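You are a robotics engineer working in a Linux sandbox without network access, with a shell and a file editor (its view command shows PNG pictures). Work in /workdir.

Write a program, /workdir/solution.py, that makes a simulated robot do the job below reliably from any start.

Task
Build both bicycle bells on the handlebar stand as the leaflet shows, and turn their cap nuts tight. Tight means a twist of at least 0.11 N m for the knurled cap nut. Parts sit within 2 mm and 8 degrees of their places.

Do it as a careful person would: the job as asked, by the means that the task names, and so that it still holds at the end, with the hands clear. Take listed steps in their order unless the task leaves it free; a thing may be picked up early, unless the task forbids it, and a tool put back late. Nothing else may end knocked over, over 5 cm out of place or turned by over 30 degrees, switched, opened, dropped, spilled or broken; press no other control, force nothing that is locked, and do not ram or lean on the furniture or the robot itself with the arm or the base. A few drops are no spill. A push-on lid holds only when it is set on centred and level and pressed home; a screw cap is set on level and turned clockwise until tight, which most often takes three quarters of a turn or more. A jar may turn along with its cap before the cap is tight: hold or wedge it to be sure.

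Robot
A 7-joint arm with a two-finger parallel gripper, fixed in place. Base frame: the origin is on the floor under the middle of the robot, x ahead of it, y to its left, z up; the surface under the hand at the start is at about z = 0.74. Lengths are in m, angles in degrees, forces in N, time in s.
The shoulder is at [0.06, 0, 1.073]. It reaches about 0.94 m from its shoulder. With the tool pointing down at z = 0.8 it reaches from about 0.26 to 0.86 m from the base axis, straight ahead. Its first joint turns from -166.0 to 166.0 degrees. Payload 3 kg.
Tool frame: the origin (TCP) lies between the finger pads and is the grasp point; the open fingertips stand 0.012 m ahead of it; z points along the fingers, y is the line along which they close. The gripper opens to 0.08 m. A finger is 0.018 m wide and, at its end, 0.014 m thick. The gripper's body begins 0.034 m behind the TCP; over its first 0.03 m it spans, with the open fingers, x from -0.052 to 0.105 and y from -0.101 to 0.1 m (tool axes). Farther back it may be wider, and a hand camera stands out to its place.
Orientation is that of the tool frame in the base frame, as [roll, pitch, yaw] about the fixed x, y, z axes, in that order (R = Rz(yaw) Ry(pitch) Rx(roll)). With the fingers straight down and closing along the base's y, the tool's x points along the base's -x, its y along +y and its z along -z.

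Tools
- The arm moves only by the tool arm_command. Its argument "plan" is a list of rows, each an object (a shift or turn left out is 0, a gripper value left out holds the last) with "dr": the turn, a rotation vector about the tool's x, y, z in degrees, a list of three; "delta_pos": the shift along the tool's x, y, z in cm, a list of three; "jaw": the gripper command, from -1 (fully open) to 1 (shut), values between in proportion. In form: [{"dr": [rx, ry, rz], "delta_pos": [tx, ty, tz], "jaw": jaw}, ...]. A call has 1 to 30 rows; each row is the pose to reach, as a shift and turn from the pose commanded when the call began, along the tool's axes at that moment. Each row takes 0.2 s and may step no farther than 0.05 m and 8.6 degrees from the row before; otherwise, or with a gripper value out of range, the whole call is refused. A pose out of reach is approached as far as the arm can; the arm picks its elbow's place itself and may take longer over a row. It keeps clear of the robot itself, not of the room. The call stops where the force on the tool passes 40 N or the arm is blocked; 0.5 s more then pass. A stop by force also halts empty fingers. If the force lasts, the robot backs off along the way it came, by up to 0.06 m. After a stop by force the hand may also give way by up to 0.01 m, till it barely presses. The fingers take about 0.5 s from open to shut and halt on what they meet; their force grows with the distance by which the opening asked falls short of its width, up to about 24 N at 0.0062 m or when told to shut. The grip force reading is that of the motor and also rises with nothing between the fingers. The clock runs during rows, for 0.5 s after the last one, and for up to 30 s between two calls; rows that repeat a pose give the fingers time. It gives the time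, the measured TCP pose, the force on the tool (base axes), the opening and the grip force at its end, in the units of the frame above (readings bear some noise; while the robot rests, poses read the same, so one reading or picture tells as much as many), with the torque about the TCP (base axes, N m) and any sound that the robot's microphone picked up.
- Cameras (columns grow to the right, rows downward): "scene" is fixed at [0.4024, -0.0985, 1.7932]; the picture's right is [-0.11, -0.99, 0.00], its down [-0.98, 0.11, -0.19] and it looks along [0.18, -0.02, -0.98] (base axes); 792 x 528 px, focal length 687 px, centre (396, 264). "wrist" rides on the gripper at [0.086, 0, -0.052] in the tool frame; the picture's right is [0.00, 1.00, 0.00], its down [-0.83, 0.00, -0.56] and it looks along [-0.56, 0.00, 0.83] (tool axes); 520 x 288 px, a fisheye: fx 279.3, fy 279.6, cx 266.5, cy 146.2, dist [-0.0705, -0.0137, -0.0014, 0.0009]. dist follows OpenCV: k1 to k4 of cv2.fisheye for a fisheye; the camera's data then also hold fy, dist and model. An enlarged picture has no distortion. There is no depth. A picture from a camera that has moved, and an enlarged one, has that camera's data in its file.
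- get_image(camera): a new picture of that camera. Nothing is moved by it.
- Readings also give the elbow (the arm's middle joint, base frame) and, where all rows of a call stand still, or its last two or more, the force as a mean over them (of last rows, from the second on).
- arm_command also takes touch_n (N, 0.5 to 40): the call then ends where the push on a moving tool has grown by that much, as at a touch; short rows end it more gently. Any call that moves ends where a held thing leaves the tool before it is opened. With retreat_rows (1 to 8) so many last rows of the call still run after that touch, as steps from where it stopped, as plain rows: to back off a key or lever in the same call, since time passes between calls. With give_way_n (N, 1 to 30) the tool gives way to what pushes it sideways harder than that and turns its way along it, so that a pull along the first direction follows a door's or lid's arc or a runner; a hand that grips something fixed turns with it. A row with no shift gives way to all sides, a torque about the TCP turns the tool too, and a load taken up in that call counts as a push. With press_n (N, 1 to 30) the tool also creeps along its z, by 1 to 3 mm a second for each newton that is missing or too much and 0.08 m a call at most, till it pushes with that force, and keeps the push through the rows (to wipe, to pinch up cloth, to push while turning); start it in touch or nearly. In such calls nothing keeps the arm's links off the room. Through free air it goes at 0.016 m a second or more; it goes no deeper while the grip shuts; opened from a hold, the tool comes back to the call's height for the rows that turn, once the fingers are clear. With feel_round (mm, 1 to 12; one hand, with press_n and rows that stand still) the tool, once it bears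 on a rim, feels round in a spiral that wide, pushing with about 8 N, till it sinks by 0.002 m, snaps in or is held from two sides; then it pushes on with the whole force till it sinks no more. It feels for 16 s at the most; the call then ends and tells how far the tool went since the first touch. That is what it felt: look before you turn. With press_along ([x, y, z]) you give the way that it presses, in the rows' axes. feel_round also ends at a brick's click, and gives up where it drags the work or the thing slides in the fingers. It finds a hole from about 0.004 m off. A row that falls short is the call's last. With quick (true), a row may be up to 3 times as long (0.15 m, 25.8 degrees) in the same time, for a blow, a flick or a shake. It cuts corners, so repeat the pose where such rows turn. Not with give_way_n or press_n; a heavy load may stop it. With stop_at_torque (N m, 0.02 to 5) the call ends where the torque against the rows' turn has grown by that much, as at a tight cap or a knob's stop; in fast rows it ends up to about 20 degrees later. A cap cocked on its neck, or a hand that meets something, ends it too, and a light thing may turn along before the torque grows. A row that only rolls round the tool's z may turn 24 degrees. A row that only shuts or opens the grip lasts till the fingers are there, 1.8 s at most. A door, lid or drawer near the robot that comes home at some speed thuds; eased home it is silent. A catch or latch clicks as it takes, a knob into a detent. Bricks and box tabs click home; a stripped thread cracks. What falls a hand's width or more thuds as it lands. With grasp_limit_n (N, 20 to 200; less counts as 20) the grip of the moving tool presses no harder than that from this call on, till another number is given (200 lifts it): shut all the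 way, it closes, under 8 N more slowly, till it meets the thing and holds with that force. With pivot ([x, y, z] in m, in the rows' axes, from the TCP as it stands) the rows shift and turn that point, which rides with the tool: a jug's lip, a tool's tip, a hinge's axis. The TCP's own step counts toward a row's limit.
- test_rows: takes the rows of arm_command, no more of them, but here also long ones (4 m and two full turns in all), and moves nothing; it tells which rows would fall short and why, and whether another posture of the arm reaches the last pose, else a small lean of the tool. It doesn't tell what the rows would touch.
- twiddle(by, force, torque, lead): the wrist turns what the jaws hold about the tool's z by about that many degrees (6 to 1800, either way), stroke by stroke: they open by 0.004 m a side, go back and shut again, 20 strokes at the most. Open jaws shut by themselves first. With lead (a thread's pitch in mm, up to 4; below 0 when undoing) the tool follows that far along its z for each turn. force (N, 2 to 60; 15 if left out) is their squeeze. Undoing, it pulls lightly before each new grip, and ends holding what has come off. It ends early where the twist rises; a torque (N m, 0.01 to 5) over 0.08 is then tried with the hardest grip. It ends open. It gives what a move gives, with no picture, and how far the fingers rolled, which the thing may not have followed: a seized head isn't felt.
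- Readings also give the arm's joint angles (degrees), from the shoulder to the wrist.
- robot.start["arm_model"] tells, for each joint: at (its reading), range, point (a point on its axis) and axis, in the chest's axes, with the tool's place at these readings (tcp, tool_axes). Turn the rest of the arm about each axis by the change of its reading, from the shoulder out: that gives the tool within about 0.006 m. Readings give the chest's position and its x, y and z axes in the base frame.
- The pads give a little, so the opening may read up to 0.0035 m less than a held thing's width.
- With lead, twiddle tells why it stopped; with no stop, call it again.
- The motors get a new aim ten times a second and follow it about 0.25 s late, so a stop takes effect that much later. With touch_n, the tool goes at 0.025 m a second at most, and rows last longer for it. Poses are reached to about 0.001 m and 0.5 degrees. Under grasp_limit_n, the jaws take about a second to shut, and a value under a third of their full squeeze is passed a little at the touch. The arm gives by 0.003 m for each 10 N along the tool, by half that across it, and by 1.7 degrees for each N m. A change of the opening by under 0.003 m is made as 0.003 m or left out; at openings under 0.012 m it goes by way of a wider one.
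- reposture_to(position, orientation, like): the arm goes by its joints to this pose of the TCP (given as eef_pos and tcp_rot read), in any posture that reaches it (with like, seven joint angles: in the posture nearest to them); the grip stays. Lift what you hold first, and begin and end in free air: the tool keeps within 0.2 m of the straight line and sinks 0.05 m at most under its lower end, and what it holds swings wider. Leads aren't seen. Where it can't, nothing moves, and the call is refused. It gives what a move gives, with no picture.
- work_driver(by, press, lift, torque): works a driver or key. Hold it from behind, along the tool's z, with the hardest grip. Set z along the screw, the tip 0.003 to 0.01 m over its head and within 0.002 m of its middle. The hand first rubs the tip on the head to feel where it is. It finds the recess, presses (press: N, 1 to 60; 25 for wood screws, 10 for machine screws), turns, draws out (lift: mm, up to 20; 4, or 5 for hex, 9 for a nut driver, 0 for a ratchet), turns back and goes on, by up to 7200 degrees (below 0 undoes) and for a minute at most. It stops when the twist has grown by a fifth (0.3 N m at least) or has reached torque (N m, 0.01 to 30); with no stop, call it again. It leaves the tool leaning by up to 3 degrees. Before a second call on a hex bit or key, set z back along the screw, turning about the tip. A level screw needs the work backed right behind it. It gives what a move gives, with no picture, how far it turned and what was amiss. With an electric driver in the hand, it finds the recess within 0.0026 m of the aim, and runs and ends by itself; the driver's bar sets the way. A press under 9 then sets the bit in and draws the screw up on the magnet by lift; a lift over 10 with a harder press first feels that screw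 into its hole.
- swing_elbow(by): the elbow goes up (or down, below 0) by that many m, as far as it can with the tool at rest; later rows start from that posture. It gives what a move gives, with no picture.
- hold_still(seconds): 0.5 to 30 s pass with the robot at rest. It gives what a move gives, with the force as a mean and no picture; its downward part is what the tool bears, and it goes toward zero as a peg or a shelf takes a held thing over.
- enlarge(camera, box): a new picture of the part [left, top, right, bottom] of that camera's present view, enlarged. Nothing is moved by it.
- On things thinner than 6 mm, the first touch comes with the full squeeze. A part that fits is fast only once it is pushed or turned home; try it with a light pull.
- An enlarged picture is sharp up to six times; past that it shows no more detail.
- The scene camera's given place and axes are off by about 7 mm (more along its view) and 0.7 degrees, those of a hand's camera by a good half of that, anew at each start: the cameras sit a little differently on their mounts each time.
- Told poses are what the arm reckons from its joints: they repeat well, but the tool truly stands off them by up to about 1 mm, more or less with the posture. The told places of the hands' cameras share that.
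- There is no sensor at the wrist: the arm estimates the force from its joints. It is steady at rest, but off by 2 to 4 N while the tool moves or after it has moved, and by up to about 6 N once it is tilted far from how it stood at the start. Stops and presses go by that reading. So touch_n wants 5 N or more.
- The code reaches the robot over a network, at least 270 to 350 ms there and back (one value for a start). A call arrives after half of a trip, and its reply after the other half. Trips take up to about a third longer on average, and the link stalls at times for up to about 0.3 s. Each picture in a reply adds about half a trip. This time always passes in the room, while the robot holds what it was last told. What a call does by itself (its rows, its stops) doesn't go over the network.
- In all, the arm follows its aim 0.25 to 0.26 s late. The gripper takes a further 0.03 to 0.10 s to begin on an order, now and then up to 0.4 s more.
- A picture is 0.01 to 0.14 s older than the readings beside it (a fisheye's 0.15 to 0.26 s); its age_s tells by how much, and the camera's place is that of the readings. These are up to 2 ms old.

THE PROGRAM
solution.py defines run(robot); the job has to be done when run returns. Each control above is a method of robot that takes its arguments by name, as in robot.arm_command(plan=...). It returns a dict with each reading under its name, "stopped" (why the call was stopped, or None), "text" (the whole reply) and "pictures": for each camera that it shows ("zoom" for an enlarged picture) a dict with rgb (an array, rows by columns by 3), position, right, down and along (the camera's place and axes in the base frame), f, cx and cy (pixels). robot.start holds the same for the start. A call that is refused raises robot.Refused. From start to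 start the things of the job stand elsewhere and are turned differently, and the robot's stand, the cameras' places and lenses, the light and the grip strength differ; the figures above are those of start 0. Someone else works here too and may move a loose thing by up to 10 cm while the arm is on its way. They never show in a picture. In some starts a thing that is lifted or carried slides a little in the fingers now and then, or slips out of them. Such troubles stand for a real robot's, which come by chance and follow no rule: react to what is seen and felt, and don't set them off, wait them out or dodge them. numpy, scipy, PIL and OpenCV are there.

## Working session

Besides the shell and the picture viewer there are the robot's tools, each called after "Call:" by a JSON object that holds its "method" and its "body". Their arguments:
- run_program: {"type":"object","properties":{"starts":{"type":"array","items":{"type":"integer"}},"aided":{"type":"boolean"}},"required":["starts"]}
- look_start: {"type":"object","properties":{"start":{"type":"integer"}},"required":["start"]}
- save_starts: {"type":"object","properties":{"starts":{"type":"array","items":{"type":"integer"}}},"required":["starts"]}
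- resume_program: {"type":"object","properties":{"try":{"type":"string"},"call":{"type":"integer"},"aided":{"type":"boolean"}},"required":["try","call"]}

Start 0 reads:
time_s: 0.0
eef_pos: [0.4381, 0.2087, 1.0222]
tcp_rot: [-180.0, 0.0, 180.0]
wrist_force: [0.0, 0.0, 0.0]
wrist_torque: [0.0, 0.0, 0.0]
grip_width: 0.08
gripper_force: 0.0
joint angles: [27.7, -16.4, 1.2, 144.3, 0.4, 52.1, 28.6]
elbow: [0.0498, -0.0032, 1.3987]
chest position: [0.0, -0.0002, 1.0731]
chest axes: [[1.0, 0.0004, 0.0], [-0.0004, 1.0, 0.0], [0.0, 0.0, 1.0]]
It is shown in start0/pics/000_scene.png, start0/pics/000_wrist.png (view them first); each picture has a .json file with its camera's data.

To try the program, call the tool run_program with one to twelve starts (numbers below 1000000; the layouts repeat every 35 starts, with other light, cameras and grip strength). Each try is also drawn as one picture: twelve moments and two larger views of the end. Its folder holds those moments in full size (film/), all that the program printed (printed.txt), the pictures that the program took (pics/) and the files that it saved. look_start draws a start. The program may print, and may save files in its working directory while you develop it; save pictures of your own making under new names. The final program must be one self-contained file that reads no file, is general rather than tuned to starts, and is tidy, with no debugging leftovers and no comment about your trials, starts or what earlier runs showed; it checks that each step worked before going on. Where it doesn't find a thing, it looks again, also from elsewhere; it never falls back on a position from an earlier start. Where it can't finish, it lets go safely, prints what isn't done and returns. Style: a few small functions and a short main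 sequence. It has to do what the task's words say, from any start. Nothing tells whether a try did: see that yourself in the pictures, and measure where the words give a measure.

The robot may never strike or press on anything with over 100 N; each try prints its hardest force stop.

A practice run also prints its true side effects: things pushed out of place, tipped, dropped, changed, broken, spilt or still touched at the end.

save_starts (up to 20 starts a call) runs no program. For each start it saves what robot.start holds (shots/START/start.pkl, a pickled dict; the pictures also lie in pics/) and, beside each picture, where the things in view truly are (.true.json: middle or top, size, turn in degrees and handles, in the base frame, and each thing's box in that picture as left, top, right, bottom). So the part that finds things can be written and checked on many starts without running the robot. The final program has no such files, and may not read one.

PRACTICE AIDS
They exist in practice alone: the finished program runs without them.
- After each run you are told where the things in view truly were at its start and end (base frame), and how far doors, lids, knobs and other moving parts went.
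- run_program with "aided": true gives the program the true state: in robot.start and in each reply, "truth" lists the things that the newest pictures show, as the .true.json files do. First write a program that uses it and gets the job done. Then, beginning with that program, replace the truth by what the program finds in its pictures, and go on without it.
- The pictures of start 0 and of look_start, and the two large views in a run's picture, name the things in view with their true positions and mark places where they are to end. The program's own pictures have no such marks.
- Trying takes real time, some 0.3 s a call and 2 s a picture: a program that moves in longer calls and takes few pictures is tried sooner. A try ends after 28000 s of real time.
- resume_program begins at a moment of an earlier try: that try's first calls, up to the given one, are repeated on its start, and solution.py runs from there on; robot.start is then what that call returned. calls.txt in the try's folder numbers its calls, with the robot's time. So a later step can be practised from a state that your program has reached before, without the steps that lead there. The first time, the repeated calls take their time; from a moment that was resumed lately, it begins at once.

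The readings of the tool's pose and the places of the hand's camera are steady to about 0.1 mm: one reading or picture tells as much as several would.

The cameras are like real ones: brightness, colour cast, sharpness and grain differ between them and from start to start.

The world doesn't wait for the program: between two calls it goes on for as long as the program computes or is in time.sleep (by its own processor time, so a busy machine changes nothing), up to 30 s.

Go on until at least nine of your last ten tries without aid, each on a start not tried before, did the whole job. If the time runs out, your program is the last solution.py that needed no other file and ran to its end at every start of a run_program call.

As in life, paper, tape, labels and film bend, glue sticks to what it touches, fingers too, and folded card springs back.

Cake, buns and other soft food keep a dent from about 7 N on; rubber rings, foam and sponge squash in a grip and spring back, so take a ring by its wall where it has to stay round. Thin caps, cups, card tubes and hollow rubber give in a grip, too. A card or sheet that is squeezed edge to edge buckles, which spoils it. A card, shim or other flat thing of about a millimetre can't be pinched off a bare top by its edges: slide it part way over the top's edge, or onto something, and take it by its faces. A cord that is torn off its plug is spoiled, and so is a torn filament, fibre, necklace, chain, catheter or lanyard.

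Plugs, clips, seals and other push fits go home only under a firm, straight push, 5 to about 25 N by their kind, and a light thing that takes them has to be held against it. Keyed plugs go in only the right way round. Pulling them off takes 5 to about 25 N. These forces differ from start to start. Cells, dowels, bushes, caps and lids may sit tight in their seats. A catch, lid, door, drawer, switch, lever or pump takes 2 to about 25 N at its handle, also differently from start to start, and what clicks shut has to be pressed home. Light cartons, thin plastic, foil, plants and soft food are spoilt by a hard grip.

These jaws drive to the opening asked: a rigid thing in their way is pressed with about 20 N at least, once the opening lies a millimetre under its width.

```bash
cd /workdir; ls -laR . | head -50; cat start0/pics/*.json; nproc; python3 -V
```

```text
.:
total 16
drwxr-xr-x  4 agent agent 4096 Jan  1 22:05 .
drwxr-xr-x 22 root  root  4096 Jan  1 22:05 ..
drwxr-xr-x  2 agent agent 4096 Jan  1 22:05 pics
drwxr-xr-x  3 agent agent 4096 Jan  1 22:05 start0

./pics:
total 8
drwxr-xr-x 2 agent agent 4096 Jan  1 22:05 .
drwxr-xr-x 4 agent agent 4096 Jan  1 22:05 ..

./start0:
total 12
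drwxr-xr-x 3 agent agent 4096 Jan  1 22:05 .
drwxr-xr-x 4 agent agent 4096 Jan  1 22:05 ..
drwxr-xr-x 2 agent agent 4096 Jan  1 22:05 pics

./start0/pics:
total 700
drwxr-xr-x 2 agent agent   4096 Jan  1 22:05 .
drwxr-xr-x 3 agent agent   4096 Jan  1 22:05 ..
-rw-r--r-- 1 agent agent    199 Jan  1  1970 000_scene.json
-rw-r--r-- 1 agent agent 507277 Jan  1  1970 000_scene.png
-rw-r--r-- 1 agent agent    273 Jan  1  1970 000_wrist.json
-rw-r--r-- 1 agent agent 189030 Jan  1  1970 000_wrist.png
{"position": [0.4024, -0.0985, 1.7932], "right": [-0.1085, -0.9941, 0.0], "down": [-0.9769, 0.1066, -0.1851], "along": [0.184, -0.0201, -0.9827], "f": 686.9, "cx": 396.0, "cy": 264.0, "age_s": 0.051}{"position": [0.3508, 0.2091, 1.0737], "right": [0.0003, 1.0, 0.0004], "down": [0.8278, -0.0005, 0.5611], "along": [0.5611, 0.0002, -0.8278], "f": 279.3, "cx": 266.5, "cy": 146.2, "fy": 279.6, "dist": [-0.0705, -0.0137, -0.0014, 0.0009], "model": "fisheye", "age_s": 0.193}2
Python 3.13.15
```

View /workdir/start0/pics/000_scene.png

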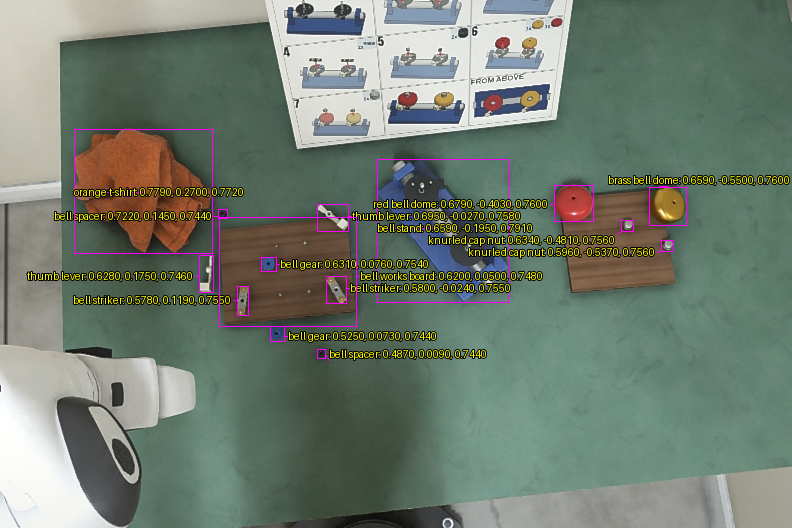

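View /workdir/start0/pics/000_wrist.png

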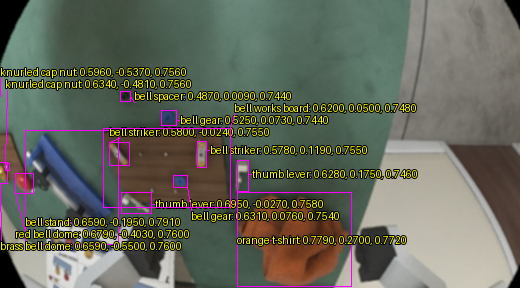

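Call:
{"method": "save_starts", "body": {"starts": [0,1,2,3,4,5,6,7,8,9,10,11,12,13,14,15,16,17,18,19]}}

```text
shots/0: start.pkl, pics/000_scene.true.json, pics/000_wrist.true.json
shots/1: start.pkl, pics/000_scene.true.json, pics/000_wrist.true.json
shots/2: start.pkl, pics/000_scene.true.json, pics/000_wrist.true.json
shots/3: start.pkl, pics/000_scene.true.json, pics/000_wrist.true.json
shots/4: start.pkl, pics/000_scene.true.json, pics/000_wrist.true.json
shots/5: start.pkl, pics/000_scene.true.json, pics/000_wrist.true.json
shots/6: start.pkl, pics/000_scene.true.json, pics/000_wrist.true.json
shots/7: start.pkl, pics/000_scene.true.json, pics/000_wrist.true.json
shots/8: start.pkl, pics/000_scene.true.json, pics/000_wrist.true.json
shots/9: start.pkl, pics/000_scene.true.json, pics/000_wrist.true.json
shots/10: start.pkl, pics/000_scene.true.json, pics/000_wrist.true.json
shots/11: start.pkl, pics/000_scene.true.json, pics/000_wrist.true.json
shots/12: start.pkl, pics/000_scene.true.json, pics/000_wrist.true.json
shots/13: start.pkl, pics/000_scene.true.json, pics/000_wrist.true.json
shots/14: start.pkl, pics/000_scene.true.json, pics/000_wrist.true.json
shots/15: start.pkl, pics/000_scene.true.json, pics/000_wrist.true.json
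shots/16: start.pkl, pics/000_scene.true.json, pics/000_wrist.true.json
shots/17: start.pkl, pics/000_scene.true.json, pics/000_wrist.true.json
shots/18: start.pkl, pics/000_scene.true.json, pics/000_wrist.true.json
shots/19: start.pkl, pics/000_scene.true.json, pics/000_wrist.true.json
```

Call:
{"method": "look_start", "body": {"start": 1}}

```text
time_s: 0.0
eef_pos: [0.4755, 0.0949, 1.0392]
tcp_rot: [180.0, 0.0, -180.0]
wrist_force: [0.0, 0.0, 0.0]
wrist_torque: [0.0, 0.0, 0.0]
grip_width: 0.08
gripper_force: 0.0
joint angles: [12.8, -18.8, 0.1, 143.7, 0.0, 55.1, 12.9]
elbow: [0.037, -0.0051, 1.399]
chest position: [-0.0001, -0.0, 1.0732]
chest axes: [[1.0, 0.0, 0.0], [0.0, 1.0, 0.0], [0.0, 0.0, 1.0]]
pictures: runs/002_start1/pics/000_scene.png, runs/002_start1/pics/000_wrist.png
```

```bash
cd /workdir; ls shots/0 shots/0/pics; cat shots/0/pics/000_scene.true.json; echo; python3 -c "
import pickle
d=pickle.load(open('shots/0/start.pkl','rb'))
for k,v in d.items():
    if k=='pictures':
        for c,p in v.items(): print(c,{a:(b if a!='rgb' else b.shape) for a,b in p.items()})
    else: print(k,v)
"
```

```text
shots/0:
pics
start.pkl

shots/0/pics:
000_scene.json
000_scene.png
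000_scene.true.json
000_wrist.json
000_wrist.png
000_wrist.true.json
{"time_s": 0.0, "things": [{"name": "bell stand", "centre": [0.659, -0.195, 0.791], "size": [0.23, 0.09, 0.103], "yaw": 31.0, "tilt": 0, "foot_top_z": [0.74, 0.843], "box": [377, 159, 508, 302]}, {"name": "thumb lever", "centre": [0.695, -0.027, 0.758], "size": [0.055, 0.014, 0.016], "yaw": 46.0, "tilt": 0, "foot_top_z": [0.75, 0.766], "box": [317, 204, 348, 231]}, {"name": "bell gear", "centre": [0.525, 0.073, 0.744], "size": [0.02, 0.019, 0.008], "yaw": -17.0, "tilt": 180, "foot_top_z": [0.74, 0.748], "box": [270, 326, 284, 341]}, {"name": "bell striker", "centre": [0.58, -0.024, 0.755], "size": [0.044, 0.013, 0.01], "yaw": 24.0, "tilt": 0, "foot_top_z": [0.75, 0.759], "box": [326, 276, 346, 303]}, {"name": "bell spacer", "centre": [0.487, 0.009, 0.744], "size": [0.012, 0.012, 0.008], "yaw": 173.0, "tilt": 0, "foot_top_z": [0.74, 0.748], "box": [317, 349, 325, 358]}, {"name": "red bell dome", "centre": [0.679, -0.403, 0.76], "size": [0.058, 0.057, 0.022], "yaw": -107.0, "tilt": 19, "foot_top_z": [0.736, 0.783], "box": [554, 185, 593, 221]}, {"name": "thumb lever", "centre": [0.628, 0.175, 0.746], "size": [0.055, 0.014, 0.016], "yaw": -5.0, "tilt": 90, "foot_top_z": [0.738, 0.755], "box": [199, 255, 213, 292]}, {"name": "bell gear", "centre": [0.631, 0.076, 0.754], "size": [0.02, 0.019, 0.008], "yaw": 162.0, "tilt": 0, "foot_top_z": [0.75, 0.758], "box": [261, 257, 276, 271]}, {"name": "bell striker", "centre": [0.578, 0.119, 0.755], "size": [0.044, 0.013, 0.01], "yaw": 169.0, "tilt": 0, "foot_top_z": [0.75, 0.759], "box": [237, 286, 248, 315]}, {"name": "bell spacer", "centre": [0.722, 0.145, 0.744], "size": [0.012, 0.012, 0.008], "yaw": -27.0, "tilt": 180, "foot_top_z": [0.74, 0.748], "box": [218, 209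, 227, 218]}, {"name": "brass bell dome", "centre": [0.659, -0.55, 0.76], "size": [0.058, 0.057, 0.022], "yaw": -161.0, "tilt": 18, "foot_top_z": [0.737, 0.782], "box": [649, 187, 686, 225]}, {"name": "knurled cap nut", "centre": [0.634, -0.481, 0.756], "size": [0.015, 0.015, 0.013], "yaw": 170.0, "tilt": 0, "foot_top_z": [0.75, 0.763], "box": [621, 220, 633, 231]}, {"name": "knurled cap nut", "centre": [0.596, -0.537, 0.756], "size": [0.015, 0.015, 0.013], "yaw": 179.0, "tilt": 0, "foot_top_z": [0.75, 0.763], "box": [661, 240, 673, 251]}, {"name": "bell works board", "centre": [0.62, 0.05, 0.748], "size": [0.2, 0.15, 0.016], "yaw": -90.0, "tilt": 0, "foot_top_z": [0.74, 0.756], "box": [219, 217, 356, 326]}, {"name": "orange t-shirt", "centre": [0.779, 0.27, 0.772], "corners": [[0.665, 0.219, 0.752], [0.759, 0.16, 0.746], [0.876, 0.342, 0.744], [0.781, 0.373, 0.751]], "top_z": 0.848, "own_corners": [[0.764, 0.355, 0.742], [0.783, 0.278, 0.741], [0.681, 0.221, 0.741], [0.853, 0.326, 0.741]], "lies_open": 0.21, "neck": [0.751, 0.18, 0.742], "box": [74, 129, 212, 253]}]}
stopped None
text time_s: 0.0
eef_pos: [0.4381, 0.2087, 1.0222]
tcp_rot: [-180.0, 0.0, 180.0]
wrist_force: [0.0, 0.0, 0.0]
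wrist_torque: [0.0, 0.0, 0.0]
grip_width: 0.08
gripper_force: 0.0
joint angles: [27.7, -16.4, 1.2, 144.3, 0.4, 52.1, 28.6]
elbow: [0.0498, -0.0032, 1.3987]
chest position: [0.0, -0.0002, 1.0731]
chest axes: [[1.0, 0.0004, 0.0], [-0.0004, 1.0, 0.0], [0.0, 0.0, 1.0]]
time_s 0.0
eef_pos [0.4381, 0.2087, 1.0222]
tcp_rot [-180.0, 0.0, 180.0]
wrist_force [0.0, 0.0, 0.0]
wrist_torque [0.0, 0.0, 0.0]
grip_width 0.08
gripper_force 0.0
joint angles [27.7, -16.4, 1.2, 144.3, 0.4, 52.1, 28.6]
elbow [0.0498, -0.0032, 1.3987]
chest position [0.0, -0.0002, 1.0731]
chest axes [[1.0, 0.0004, 0.0], [-0.0004, 1.0, 0.0], [0.0, 0.0, 1.0]]
scene {'position': array([ 0.4024, -0.0985,  1.7932]), 'right': array([-0.1085, -0.9941,  0.    ]), 'down': array([-0.9769,  0.1066, -0.1851]), 'along': array([ 0.184 , -0.0201, -0.9827]), 'f': 686.9, 'cx': 396.0, 'cy': 264.0, 'age_s': 0.051, 'rgb': (528, 792, 3)}
wrist {'position': array([0.3508, 0.2091, 1.0737]), 'right': array([3.e-04, 1.e+00, 4.e-04]), 'down': array([ 8.278e-01, -5.000e-04,  5.611e-01]), 'along': array([ 5.611e-01,  2.000e-04, -8.278e-01]), 'f': 279.3, 'cx': 266.5, 'cy': 146.2, 'fy': 279.6, 'dist': array([-0.0705, -0.0137, -0.0014,  0.0009]), 'model': 'fisheye', 'age_s': 0.193, 'rgb': (288, 520, 3)}
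arm_model {'at': [27.67, -16.43, 1.2, 144.26, 0.44, 52.14, 28.56], 'range': [[-164.0, 164.0], [-99.0, 99.0], [-164.0, 164.0], [6.0, 174.0], [-164.0, 164.0], [-33.0, 179.0], [-209.0, 119.0]], 'point': [[0.06, 0.0, 0.0], [0.06, 0.0, 0.0], [-0.0192, -0.0415, 0.3031], [0.0501, -0.0032, 0.3264], [0.3606, 0.1665, 0.1561], [0.3606, 0.1665, 0.1561], [0.438, 0.2086, 0.0492]], 'axis': [[0.0, 0.0, 1.0], [-0.4645, 0.8856, 0.0], [-0.2506, -0.1314, 0.9591], [-0.4821, 0.8761, -0.0059], [0.6938, 0.3776, -0.6133], [-0.478, 0.8783, 0.0001], [0.0005, 0.0004, -1.0]], 'slides': [False, False, False, False, False, False, False], 'tcp': [0.438, 0.2086, -0.0508], 'tool_axes': [[-1.0, 0.0, -0.0005], [0.0, 1.0, 0.0004], [0.0005, 0.0004, -1.0]]}
```

View /workdir/runs/002_start1/pics/000_scene.png

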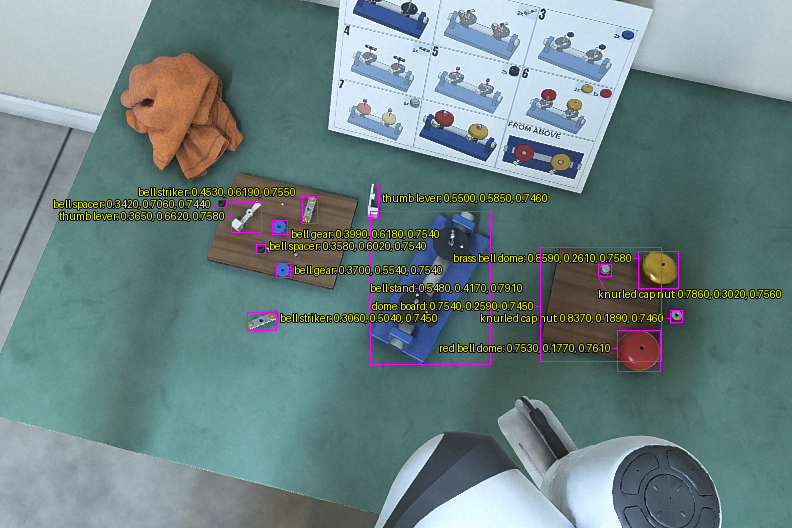

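Call:
{"method": "save_starts", "body": {"starts": [20,21,22,23,24,25,26,27,28,29,30,31,32,33,34]}}

```text
shots/20: start.pkl, pics/000_scene.true.json, pics/000_wrist.true.json
shots/21: start.pkl, pics/000_scene.true.json, pics/000_wrist.true.json
shots/22: start.pkl, pics/000_scene.true.json, pics/000_wrist.true.json
shots/23: start.pkl, pics/000_scene.true.json, pics/000_wrist.true.json
shots/24: start.pkl, pics/000_scene.true.json, pics/000_wrist.true.json
shots/25: start.pkl, pics/000_scene.true.json, pics/000_wrist.true.json
shots/26: start.pkl, pics/000_scene.true.json, pics/000_wrist.true.json
shots/27: start.pkl, pics/000_scene.true.json, pics/000_wrist.true.json
shots/28: start.pkl, pics/000_scene.true.json, pics/000_wrist.true.json
shots/29: start.pkl, pics/000_scene.true.json, pics/000_wrist.true.json
shots/30: start.pkl, pics/000_scene.true.json, pics/000_wrist.true.json
shots/31: start.pkl, pics/000_scene.true.json, pics/000_wrist.true.json
shots/32: start.pkl, pics/000_scene.true.json, pics/000_wrist.true.json
shots/33: start.pkl, pics/000_scene.true.json, pics/000_wrist.true.json
shots/34: start.pkl, pics/000_scene.true.json, pics/000_wrist.true.json
```

```bash
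cd /workdir; cat > summ.py <<'E'
import json,pickle,numpy as np
for s in range(35):
    t=json.load(open(f'shots/{s}/pics/000_scene.true.json'))['things']
    d=pickle.load(open(f'shots/{s}/start.pkl','rb'))
    print('==',s,d['eef_pos'],d['tcp_rot'],d['scene']['position'],round(d['scene']['f']),d['scene']['rgb'].shape, d['wrist']['rgb'].shape)
    for x in sorted(t,key=lambda x:x['name']):
        c=x['centre']
        if x['name'] in('orange t-shirt',):continue
        print('   %-18s'%x['name'],c,'r=%.2f'%np.hypot(c[0]-.06,c[1]),'yaw',x.get('yaw'),'tilt',x.get('tilt'),x.get('foot_top_z'))
E
python3 summ.py | head -230
```

```text
Traceback (most recent call last):
  File "/workdir/summ.py", line 5, in <module>
    print('==',s,d['eef_pos'],d['tcp_rot'],d['scene']['position'],round(d['scene']['f']),d['scene']['rgb'].shape, d['wrist']['rgb'].shape)
                                           ~^^^^^^^^^
KeyError: 'scene'
```

```bash
cd /workdir; mkdir -p v; python3 -c "
from PIL import Image
import pickle
for k in range(3):
    M=Image.new('RGB',(660*3,440*4))
    for i in range(12):
        s=k*12+i
        if s>34: break
        d=pickle.load(open(f'shots/{s}/start.pkl','rb'))
        M.paste(Image.fromarray(d['scene']['rgb']).resize((660,440)),(660*(i%3),440*(i//3)))
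    M.save(f'v/m{k}.png')
"
```

```text
Traceback (most recent call last):
  File "<string>", line 10, in <module>
    M.paste(Image.fromarray(d['scene']['rgb']).resize((660,440)),(660*(i%3),440*(i//3)))
                            ~^^^^^^^^^
KeyError: 'scene'
```

View /workdir/v/m0.png

```text
The path /workdir/v/m0.png does not exist. Please provide a valid path.
```

```bash
cd /workdir; sed -i "s/d\['scene'\]/d['pictures']['scene']/g; s/d\['wrist'\]/d['pictures']['wrist']/g" summ.py; python3 summ.py | head -100;  python3 -c "
from PIL import Image
import pickle
for k in range(3):
    M=Image.new('RGB',(660*3,440*4))
    for i in range(12):
        s=k*12+i
        if s>34: break
        d=pickle.load(open(f'shots/{s}/start.pkl','rb'))
        M.paste(Image.fromarray(d['pictures']['scene']['rgb']).resize((660,440)),(660*(i%3),440*(i//3)))
    M.save(f'v/m{k}.png')
"
```

```text
== 0 [0.4381, 0.2087, 1.0222] [-180.0, 0.0, 180.0] [ 0.4024 -0.0985  1.7932] 687 (528, 792, 3) (288, 520, 3)
   bell gear          [0.525, 0.073, 0.744] r=0.47 yaw -17.0 tilt 180 [0.74, 0.748]
   bell gear          [0.631, 0.076, 0.754] r=0.58 yaw 162.0 tilt 0 [0.75, 0.758]
   bell spacer        [0.487, 0.009, 0.744] r=0.43 yaw 173.0 tilt 0 [0.74, 0.748]
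   bell spacer        [0.722, 0.145, 0.744] r=0.68 yaw -27.0 tilt 180 [0.74, 0.748]
   bell stand         [0.659, -0.195, 0.791] r=0.63 yaw 31.0 tilt 0 [0.74, 0.843]
   bell striker       [0.58, -0.024, 0.755] r=0.52 yaw 24.0 tilt 0 [0.75, 0.759]
   bell striker       [0.578, 0.119, 0.755] r=0.53 yaw 169.0 tilt 0 [0.75, 0.759]
   bell works board   [0.62, 0.05, 0.748] r=0.56 yaw -90.0 tilt 0 [0.74, 0.756]
   brass bell dome    [0.659, -0.55, 0.76] r=0.81 yaw -161.0 tilt 18 [0.737, 0.782]
   knurled cap nut    [0.634, -0.481, 0.756] r=0.75 yaw 170.0 tilt 0 [0.75, 0.763]
   knurled cap nut    [0.596, -0.537, 0.756] r=0.76 yaw 179.0 tilt 0 [0.75, 0.763]
   red bell dome      [0.679, -0.403, 0.76] r=0.74 yaw -107.0 tilt 19 [0.736, 0.783]
   thumb lever        [0.695, -0.027, 0.758] r=0.64 yaw 46.0 tilt 0 [0.75, 0.766]
   thumb lever        [0.628, 0.175, 0.746] r=0.59 yaw -5.0 tilt 90 [0.738, 0.755]
== 1 [0.4755, 0.0949, 1.0392] [180.0, 0.0, -180.0] [0.3293 0.1699 1.7758] 712 (528, 792, 3) (288, 520, 3)
   bell gear          [0.37, 0.554, 0.754] r=0.63 yaw 101.0 tilt 0 [0.75, 0.758]
   bell gear          [0.399, 0.618, 0.754] r=0.70 yaw 4.0 tilt 0 [0.75, 0.758]
   bell spacer        [0.358, 0.602, 0.754] r=0.67 yaw 52.0 tilt 0 [0.75, 0.758]
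   bell spacer        [0.342, 0.706, 0.744] r=0.76 yaw 102.0 tilt 0 [0.74, 0.748]
   bell stand         [0.548, 0.417, 0.791] r=0.64 yaw 30.0 tilt 0 [0.74, 0.843]
   bell striker       [0.306, 0.504, 0.745] r=0.56 yaw 171.0 tilt 0 [0.74, 0.749]
   bell striker       [0.453, 0.619, 0.755] r=0.73 yaw -135.0 tilt 0 [0.75, 0.759]
   brass bell dome    [0.859, 0.261, 0.758] r=0.84 yaw -127.0 tilt 13 [0.737, 0.778]
   dome board         [0.754, 0.259, 0.745] r=0.74 yaw -47.0 tilt 0 [0.74, 0.75]
   knurled cap nut    [0.837, 0.189, 0.746] r=0.80 yaw 48.0 tilt 180 [0.74, 0.753]
   knurled cap nut    [0.786, 0.302, 0.756] r=0.79 yaw 112.0 tilt 0 [0.75, 0.763]
   red bell dome      [0.753, 0.177, 0.761] r=0.72 yaw -168.0 tilt 0 [0.75, 0.772]
   thumb lever        [0.55, 0.585, 0.746] r=0.76 yaw 51.0 tilt 90 [0.738, 0.755]
   thumb lever        [0.365, 0.662, 0.758] r=0.73 yaw 22.0 tilt 0 [0.75, 0.766]
== 2 [0.4372, 0.2108, 1.0821] [180.0, 0.0, -180.0] [0.3995 0.2496 1.7526] 710 (528, 792, 3) (288, 520, 3)
   bell gear          [0.282, 0.492, 0.744] r=0.54 yaw 72.0 tilt 0 [0.74, 0.748]
   bell gear          [0.339, 0.585, 0.754] r=0.65 yaw -90.0 tilt 0 [0.75, 0.758]
   bell spacer        [0.359, 0.535, 0.754] r=0.61 yaw 135.0 tilt 0 [0.75, 0.758]
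   bell spacer        [0.294, 0.699, 0.754] r=0.74 yaw -128.0 tilt 0 [0.75, 0.758]
   bell stand         [0.567, 0.412, 0.791] r=0.65 yaw -112.0 tilt 0 [0.74, 0.843]
   bell striker       [0.274, 0.559, 0.746] r=0.60 yaw -7.0 tilt 23 [0.734, 0.758]
   bell striker       [0.379, 0.629, 0.755] r=0.71 yaw -68.0 tilt 2 [0.749, 0.761]
   brass bell dome    [0.628, 0.257, 0.761] r=0.62 yaw 137.0 tilt 0 [0.75, 0.772]
   dome board         [0.68, 0.261, 0.745] r=0.67 yaw -43.0 tilt 0 [0.74, 0.75]
   knurled cap nut    [0.754, 0.233, 0.756] r=0.73 yaw -116.0 tilt 0 [0.75, 0.763]
   knurled cap nut    [0.778, 0.271, 0.756] r=0.77 yaw 54.0 tilt 0 [0.75, 0.763]
   red bell dome      [0.707, 0.349, 0.759] r=0.74 yaw -164.0 tilt 17 [0.737, 0.782]
   thumb lever        [0.424, 0.667, 0.746] r=0.76 yaw 131.0 tilt 90 [0.738, 0.755]
   thumb lever        [0.368, 0.717, 0.753] r=0.78 yaw 19.0 tilt 12 [0.74, 0.767]
== 3 [0.306, -0.3767, 1.0903] [-180.0, 0.0, 180.0] [ 0.2735 -0.2348  1.7428] 714 (528, 792, 3) (288, 520, 3)
   bell gear          [0.498, 0.087, 0.744] r=0.45 yaw -96.0 tilt 0 [0.74, 0.748]
   bell gear          [0.706, 0.159, 0.744] r=0.67 yaw -134.0 tilt 0 [0.74, 0.749]
   bell spacer        [0.571, 0.101, 0.754] r=0.52 yaw 115.0 tilt 0 [0.75, 0.758]
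   bell spacer        [0.634, 0.175, 0.754] r=0.60 yaw 142.0 tilt 0 [0.75, 0.758]
   bell stand         [0.606, -0.19, 0.791] r=0.58 yaw 29.0 tilt 0 [0.74, 0.843]
   bell striker       [0.535, 0.045, 0.746] r=0.48 yaw -153.0 tilt 18 [0.734, 0.758]
   bell striker       [0.721, 0.042, 0.745] r=0.66 yaw -89.0 tilt 180 [0.74, 0.749]
   brass bell dome    [0.552, -0.346, 0.759] r=0.60 yaw 56.0 tilt 16 [0.739, 0.779]
   knurled cap nut    [0.58, -0.43, 0.756] r=0.67 yaw -8.0 tilt 0 [0.75, 0.763]
   knurled cap nut    [0.656, -0.48, 0.756] r=0.77 yaw 43.0 tilt 0 [0.75, 0.763]
   red bell dome      [0.583, -0.49, 0.761] r=0.72 yaw -25.0 tilt 0 [0.75, 0.772]
   thumb lever        [0.616, -0.005, 0.758] r=0.56 yaw -34.0 tilt 0 [0.75, 0.766]
   thumb lever        [0.598, 0.226, 0.746] r=0.58 yaw -6.0 tilt 90 [0.738, 0.755]
== 4 [0.5029, -0.0461, 1.0733] [-180.0, 0.0, 180.0] [0.0671 0.4061 1.1985] 725 (528, 792, 3) (288, 520, 3)
   bell gear          [0.714, 0.132, 0.754] r=0.67 yaw -158.0 tilt 0 [0.75, 0.758]
   bell gear          [0.702, 0.288, 0.754] r=0.70 yaw 103.0 tilt 0 [0.75, 0.758]
   bell spacer        [0.641, 0.225, 0.744] r=0.62 yaw -177.0 tilt 0 [0.74, 0.748]
   bell spacer        [0.777, 0.135, 0.754] r=0.73 yaw -142.0 tilt 0 [0.75, 0.758]
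   bell stand         [0.707, -0.037, 0.791] r=0.65 yaw 32.0 tilt 0 [0.74, 0.843]
   bell striker       [0.719, 0.188, 0.755] r=0.69 yaw -2.0 tilt 0 [0.75, 0.759]
   bell striker       [0.742, 0.088, 0.746] r=0.69 yaw 13.0 tilt 90 [0.739, 0.754]
   brass bell dome    [0.755, -0.292, 0.761] r=0.75 yaw 60.0 tilt 0 [0.75, 0.772]
   knurled cap nut    [0.828, -0.379, 0.756] r=0.86 yaw 129.0 tilt 0 [0.75, 0.763]
   knurled cap nut    [0.834, -0.308, 0.756] r=0.83 yaw 104.0 tilt 0 [0.75, 0.763]
   red bell dome      [0.696, -0.39, 0.758] r=0.75 yaw -148.0 tilt 14 [0.738, 0.778]
   thumb lever        [0.72, 0.257, 0.758] r=0.71 yaw 5.0 tilt 0 [0.75, 0.766]
   thumb lever        [0.845, 0.183, 0.758] r=0.81 yaw -33.0 tilt 0 [0.75, 0.766]
== 5 [0.3604, -0.2528, 0.9996] [-179.7, 0.1, 179.9] [ 0.3749 -0.0073  1.7692] 725 (528, 792, 3) (288, 520, 3)
   bell gear          [0.463, 0.187, 0.744] r=0.44 yaw 70.0 tilt 0 [0.74, 0.748]
   bell gear          [0.662, 0.263, 0.754] r=0.66 yaw 83.0 tilt 0 [0.75, 0.758]
   bell spacer        [0.493, 0.259, 0.744] r=0.50 yaw -168.0 tilt 0 [0.74, 0.748]
   bell spacer        [0.546, 0.356, 0.746] r=0.60 yaw -99.0 tilt 90 [0.738, 0.753]
   bell stand         [0.618, -0.01, 0.791] r=0.56 yaw -63.0 tilt 0 [0.74, 0.843]
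   bell striker       [0.533, 0.191, 0.747] r=0.51 yaw -35.0 tilt 20 [0.734, 0.759]
   bell striker       [0.629, 0.202, 0.755] r=0.60 yaw -143.0 tilt 0 [0.75, 0.759]
   brass bell dome    [0.582, -0.225, 0.761] r=0.57 yaw 90.0 tilt 0 [0.75, 0.772]
   dome board         [0.62, -0.26, 0.745] r=0.62 yaw -90.0 tilt 0 [0.74, 0.75]
   knurled cap nut    [0.547, -0.304, 0.756] r=0.57 yaw -40.0 tilt 0 [0.75, 0.763]
   knurled cap nut    [0.551, -0.339, 0.756] r=0.60 yaw 70.0 tilt 0 [0.75, 0.763]
   red bell dome      [0.658, -0.225, 0.761] r=0.64 yaw 90.0 tilt 0 [0.75, 0.772]
   thumb lever        [0.592, 0.319, 0.758] r=0.62 yaw -7.0 tilt 0 [0.75, 0.766]
   thumb lever        [0.621, 0.388, 0.746] r=0.68 yaw 156.0 tilt 90 [0.738, 0.755]
== 6 [0.3165, 0.4097, 1.0035] [-180.0, 0.0, 180.0] [0.1787 0.4363 1.6929] 684 (528, 792, 3) (288, 520, 3)
   bell gear          [0.354, 0.498, 0.744] r=0.58 yaw 85.0 tilt 0 [0.74, 0.748]
   bell gear          [0.388, 0.646, 0.754] r=0.72 yaw -27.0 tilt 0 [0.75, 0.758]
   bell spacer        [0.277, 0.54, 0.744] r=0.58 yaw 109.0 tilt 0 [0.74, 0.748]
   bell spacer        [0.412, 0.668, 0.754] r=0.76 yaw -87.0 tilt 0 [0.75, 0.758]
   bell stand         [0.613, 0.421, 0.791] r=0.70 yaw -75.0 tilt 0 [0.74, 0.843]
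   bell striker       [0.386, 0.594, 0.755] r=0.68 yaw -11.0 tilt 0 [0.75, 0.759]
   bell striker       [0.536, 0.597, 0.745] r=0.76 yaw 32.0 tilt 0 [0.74, 0.749]
   bell works board   [0.404, 0.624, 0.748] r=0.71 yaw -40.0 tilt 0 [0.74, 0.756]
   brass bell dome    [0.712, 0.252, 0.761] r=0.70 yaw 135.0 tilt 0 [0.75, 0.772]
   knurled cap nut    [0.788, 0.231, 0.756] r=0.76 yaw -75.0 tilt 0 [0.75, 0.763]
   knurled cap nut    [0.81, 0.257, 0.756] r=0.79 yaw -98.0 tilt 0 [0.75, 0.763]Traceback (most recent call last):
  File "/workdir/summ.py", line 9, in <module>
    print('   %-18s'%x['name'],c,'r=%.2f'%np.hypot(c[0]-.06,c[1]),'yaw',x.get('yaw'),'tilt',x.get('tilt'),x.get('foot_top_z'))
    ~~~~~^^^^^^^^^^^^^^^^^^^^^^^^^^^^^^^^^^^^^^^^^^^^^^^^^^^^^^^^^^^^^^^^^^^^^^^^^^^^^^^^^^^^^^^^^^^^^^^^^^^^^^^^^^^^^^^^^^^^^
BrokenPipeError: [Errno 32] Broken pipe
```

View /workdir/v/m0.png

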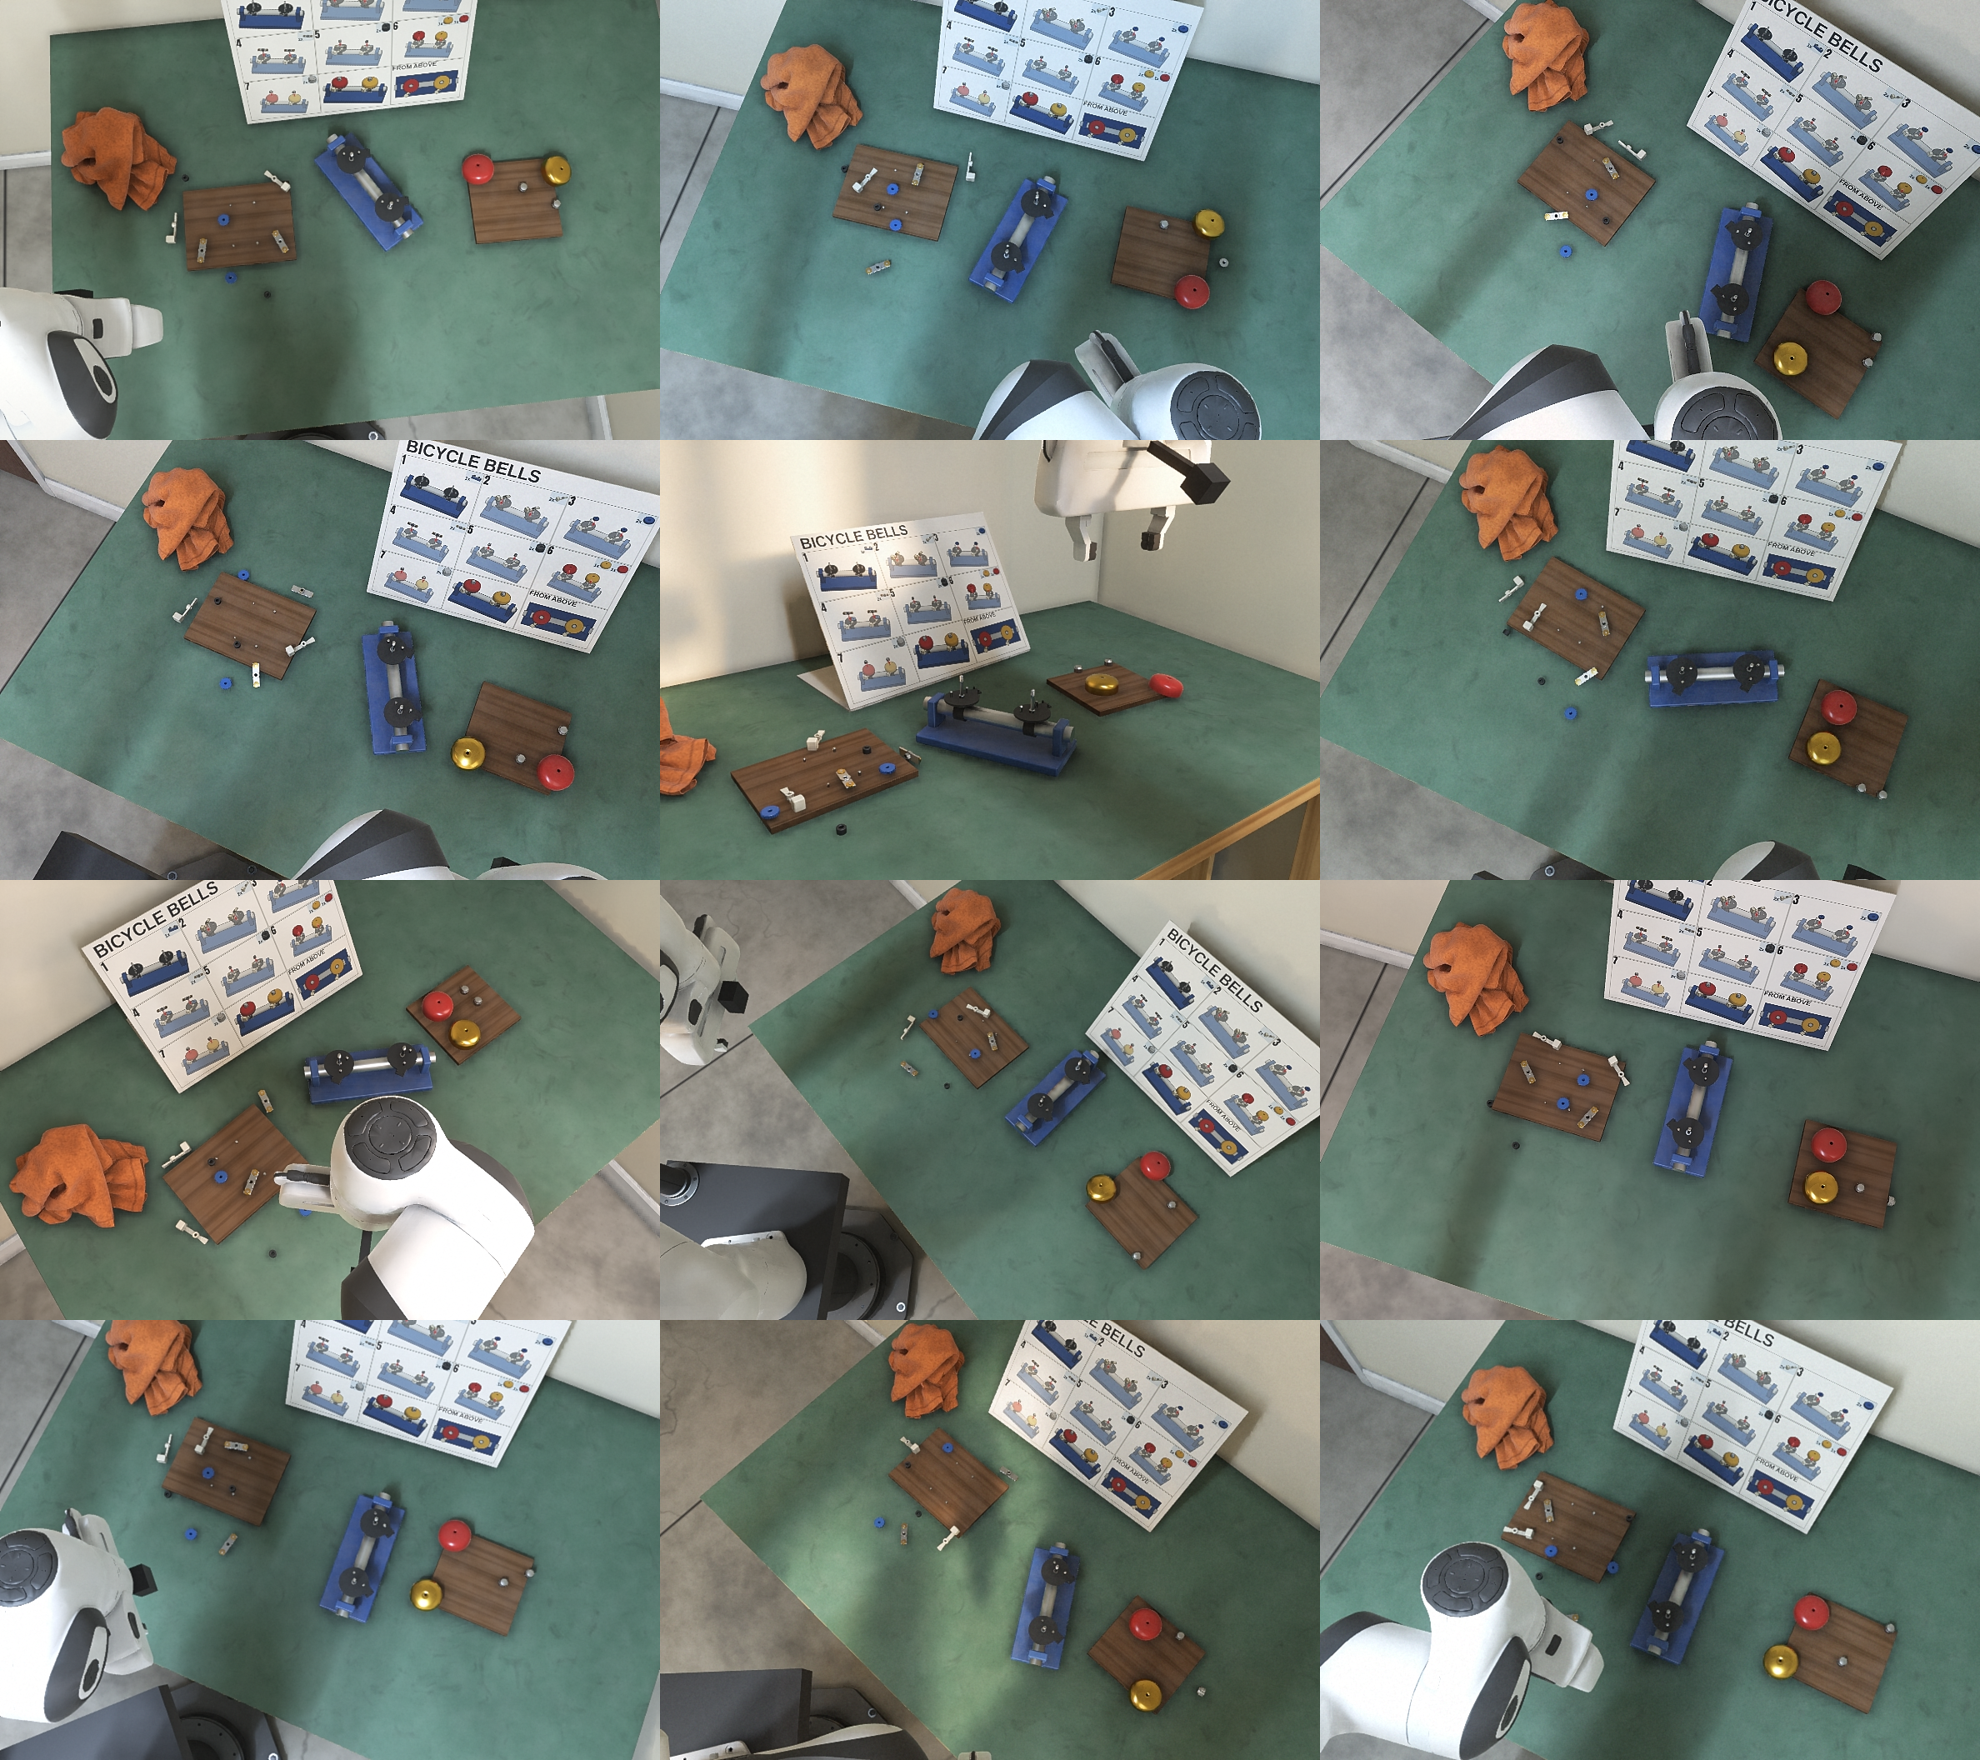

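```bash
cd /workdir; cat > summ2.py <<'E'
import json,pickle,numpy as np,collections
D=collections.defaultdict(list)
for s in range(35):
    t=json.load(open(f'shots/{s}/pics/000_scene.true.json'))['things']
    t2=json.load(open(f'shots/{s}/pics/000_wrist.true.json'))['things']
    for x in t2:
        if not any(y['centre']==x['centre'] for y in t): t.append(x)
    d=pickle.load(open(f'shots/{s}/start.pkl','rb'))
    st=[x for x in t if x['name']=='bell stand'][0]
    c=st['centre']
    print(s,len([x for x in t if 'board' not in x['name'] and 'shirt' not in x['name']]),'cam',d['pictures']['scene']['position'],'stand',c[:2],st['yaw'],'rel',round((st['yaw']-np.degrees(np.arctan2(c[1],c[0]-.06))+180)%360-180), 'rmax %.2f'%max(np.hypot(x['centre'][0]-.06,x['centre'][1]) for x in t if 'shirt' not in x['name']), st['foot_top_z'])
    for x in t: D[x['name']].append((x.get('tilt'),s,x['centre'][2]))
for k,v in D.items():
    if 'shirt' in k or 'board' in k or 'stand' in k: continue
    print(k,len(v),'flat:',len([a for a in v if a[0]==0]),[f'{a[0]}(s{a[1]},{a[2]})' for a in sorted(v) if a[0]!=0])
print(D.keys())
E
python3 summ2.py
cat > solution.py <<'E'
from PIL import Image
def run(robot):
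    def z(name,box,cam='scene'):
        r=robot.enlarge(camera=cam,box=box)
        p=r['pictures']['zoom']
        print(name,p['rgb'].shape,p['f'],p['cx'],p['cy'],r['time_s'] if 'time_s' in r else None)
        Image.fromarray(p['rgb']).save(name+'.png')
    z('leaf',[150,80,450,330])
    for i in range(3):
        for j in range(3):
            x=170+j*80+i*22; y=115+i*62-j*12
            z(f'leaf{i}{j}',[x,y,x+120,y+80])
    z('stand',[310,270,510,410])
    z('b1',[80,340,212,470])
    z('b2',[190,340,322,428])
    z('b3',[470,250,640,340])
E
```

```text
0 13 cam [ 0.4024 -0.0985  1.7932] stand [0.659, -0.195] 31.0 rel 49 rmax 0.81 [0.74, 0.843]
1 13 cam [0.3293 0.1699 1.7758] stand [0.548, 0.417] 30.0 rel -11 rmax 0.84 [0.74, 0.843]
2 13 cam [0.3995 0.2496 1.7526] stand [0.567, 0.412] -112.0 rel -151 rmax 0.78 [0.74, 0.843]
3 13 cam [ 0.2735 -0.2348  1.7428] stand [0.606, -0.19] 29.0 rel 48 rmax 0.77 [0.74, 0.843]
4 13 cam [0.0671 0.4061 1.1985] stand [0.707, -0.037] 32.0 rel 35 rmax 0.86 [0.74, 0.843]
5 13 cam [ 0.3749 -0.0073  1.7692] stand [0.618, -0.01] -63.0 rel -62 rmax 0.68 [0.74, 0.843]
6 13 cam [0.1787 0.4363 1.6929] stand [0.613, 0.421] -75.0 rel -112 rmax 0.82 [0.74, 0.843]
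7 13 cam [0.4837 0.0263 1.7847] stand [0.588, 0.41] 49.0 rel 11 rmax 0.79 [0.74, 0.843]
8 13 cam [0.3164 0.2648 1.7699] stand [0.52, 0.463] -133.0 rel -178 rmax 0.76 [0.74, 0.843]
9 13 cam [0.4606 0.1607 1.7827] stand [0.584, 0.292] 48.0 rel 19 rmax 0.81 [0.74, 0.843]
10 13 cam [0.5018 0.1083 1.7858] stand [0.62, 0.312] 74.0 rel 45 rmax 0.84 [0.74, 0.843]
11 13 cam [ 0.4374 -0.118   1.76  ] stand [0.731, -0.036] -177.0 rel -174 rmax 0.86 [0.74, 0.843]
12 13 cam [0.1865 0.346  1.7852] stand [0.525, 0.366] 31.0 rel -7 rmax 0.77 [0.74, 0.843]
13 13 cam [0.4192 0.1844 1.7652] stand [0.541, 0.348] -122.0 rel -158 rmax 0.77 [0.74, 0.843]
14 13 cam [0.2627 0.2577 1.7635] stand [0.565, 0.371] -35.0 rel -71 rmax 0.80 [0.74, 0.843]
15 13 cam [-0.5472  0.6693  1.6896] stand [0.516, 0.398] -111.0 rel -152 rmax 0.77 [0.74, 0.843]
16 13 cam [-0.0221  0.5862  1.6225] stand [0.625, 0.368] -148.0 rel 179 rmax 0.77 [0.74, 0.843]
17 13 cam [5.2700e-01 9.0000e-04 1.6715e+00] stand [0.559, 0.309] 94.0 rel 62 rmax 0.78 [0.74, 0.843]
18 13 cam [0.5053 0.2349 1.7936] stand [0.599, 0.493] 31.0 rel -11 rmax 0.89 [0.74, 0.843]
19 14 cam [ 0.5385 -0.2642  1.4795] stand [0.47, 0.409] -40.0 rel -85 rmax 0.91 [0.74, 0.843]
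20 13 cam [0.3002 0.1576 1.7334] stand [0.511, 0.355] -52.0 rel -90 rmax 0.78 [0.74, 0.843]
21 13 cam [0.3413 0.3629 1.8092] stand [0.559, 0.47] -170.0 rel 147 rmax 0.86 [0.74, 0.843]
22 13 cam [0.3925 0.1965 1.7574] stand [0.514, 0.371] -174.0 rel 147 rmax 0.76 [0.74, 0.843]
23 13 cam [0.3974 0.117  1.7086] stand [0.455, 0.425] -38.0 rel -85 rmax 0.76 [0.74, 0.843]
24 13 cam [0.4349 0.2122 1.8273] stand [0.578, 0.473] 65.0 rel 23 rmax 0.85 [0.74, 0.843]
25 13 cam [ 0.4745 -0.2087  1.7338] stand [0.675, -0.063] -62.0 rel -56 rmax 0.72 [0.74, 0.843]
26 13 cam [0.406  0.1805 1.7806] stand [0.61, 0.379] -15.0 rel -50 rmax 0.84 [0.74, 0.843]
27 13 cam [0.3477 0.2132 1.7459] stand [0.526, 0.337] -128.0 rel -164 rmax 0.77 [0.74, 0.843]
28 13 cam [0.6278 0.1201 1.7673] stand [0.625, 0.449] 22.0 rel -16 rmax 0.84 [0.74, 0.843]
29 13 cam [0.6239 0.0517 1.7088] stand [0.634, 0.398] -39.0 rel -74 rmax 0.84 [0.74, 0.843]
30 13 cam [ 0.3513 -0.1148  1.7468] stand [0.585, -0.005] -129.0 rel -128 rmax 0.71 [0.74, 0.843]
31 13 cam [ 0.3123 -0.3564  1.7416] stand [0.585, -0.287] 167.0 rel -164 rmax 0.81 [0.74, 0.843]
32 13 cam [ 0.2815 -0.0252  1.768 ] stand [0.631, -0.15] 175.0 rel -170 rmax 0.74 [0.74, 0.843]
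33 13 cam [-0.3094  0.5377  1.1039] stand [0.611, 0.369] 157.0 rel 123 rmax 0.76 [0.74, 0.843]
34 13 cam [ 0.4737 -0.0684  1.7546] stand [0.685, -0.047] -161.0 rel -157 rmax 0.79 [0.74, 0.843]
thumb lever 70 flat: 49 ['12(s2,0.753)', '13(s14,0.753)', '14(s10,0.754)', '14(s10,0.754)', '15(s25,0.754)', '21(s33,0.754)', '33(s21,0.76)', '90(s0,0.746)', '90(s1,0.746)', '90(s2,0.746)', '90(s3,0.746)', '90(s5,0.746)', '90(s6,0.746)', '90(s7,0.746)', '90(s9,0.746)', '90(s15,0.746)', '90(s16,0.746)', '90(s17,0.746)', '90(s20,0.746)', '90(s28,0.746)', '90(s34,0.754)']
bell gear 70 flat: 63 ['33(s11,0.745)', '33(s17,0.745)', '33(s21,0.755)', '33(s26,0.745)', '33(s32,0.745)', '33(s33,0.745)', '180(s0,0.744)']
bell striker 70 flat: 55 ['1(s12,0.755)', '2(s2,0.755)', '2(s27,0.755)', '18(s3,0.746)', '18(s25,0.746)', '19(s16,0.746)', '20(s5,0.747)', '23(s2,0.746)', '67(s21,0.746)', '67(s24,0.746)', '67(s34,0.746)', '90(s4,0.746)', '180(s3,0.745)', '180(s10,0.745)', '180(s25,0.745)']
bell spacer 70 flat: 67 ['90(s5,0.746)', '180(s0,0.744)', '180(s26,0.744)']
red bell dome 35 flat: 23 ['12(s13,0.757)', '13(s19,0.758)', '13(s23,0.757)', '14(s4,0.758)', '15(s18,0.758)', '16(s7,0.759)', '17(s2,0.759)', '17(s9,0.759)', '17(s16,0.759)', '17(s34,0.759)', '19(s0,0.76)', '20(s15,0.76)']
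brass bell dome 35 flat: 24 ['12(s19,0.757)', '13(s1,0.758)', '14(s9,0.758)', '14(s11,0.758)', '15(s15,0.758)', '15(s26,0.758)', '16(s3,0.759)', '17(s18,0.759)', '17(s24,0.759)', '18(s0,0.76)', '20(s7,0.76)']
knurled cap nut 70 flat: 59 ['89(s8,0.747)', '89(s10,0.747)', '89(s20,0.747)', '89(s25,0.747)', '89(s28,0.747)', '162(s28,0.747)', '162(s31,0.747)', '180(s1,0.746)', '180(s21,0.746)', '180(s24,0.746)', '180(s34,0.746)']
bell leaflet 1 flat: 1 []
dict_keys(['bell stand', 'thumb lever', 'bell gear', 'bell striker', 'bell spacer', 'red bell dome', 'brass bell dome', 'knurled cap nut', 'bell works board', 'orange t-shirt', 'dome board', 'bell leaflet'])
```

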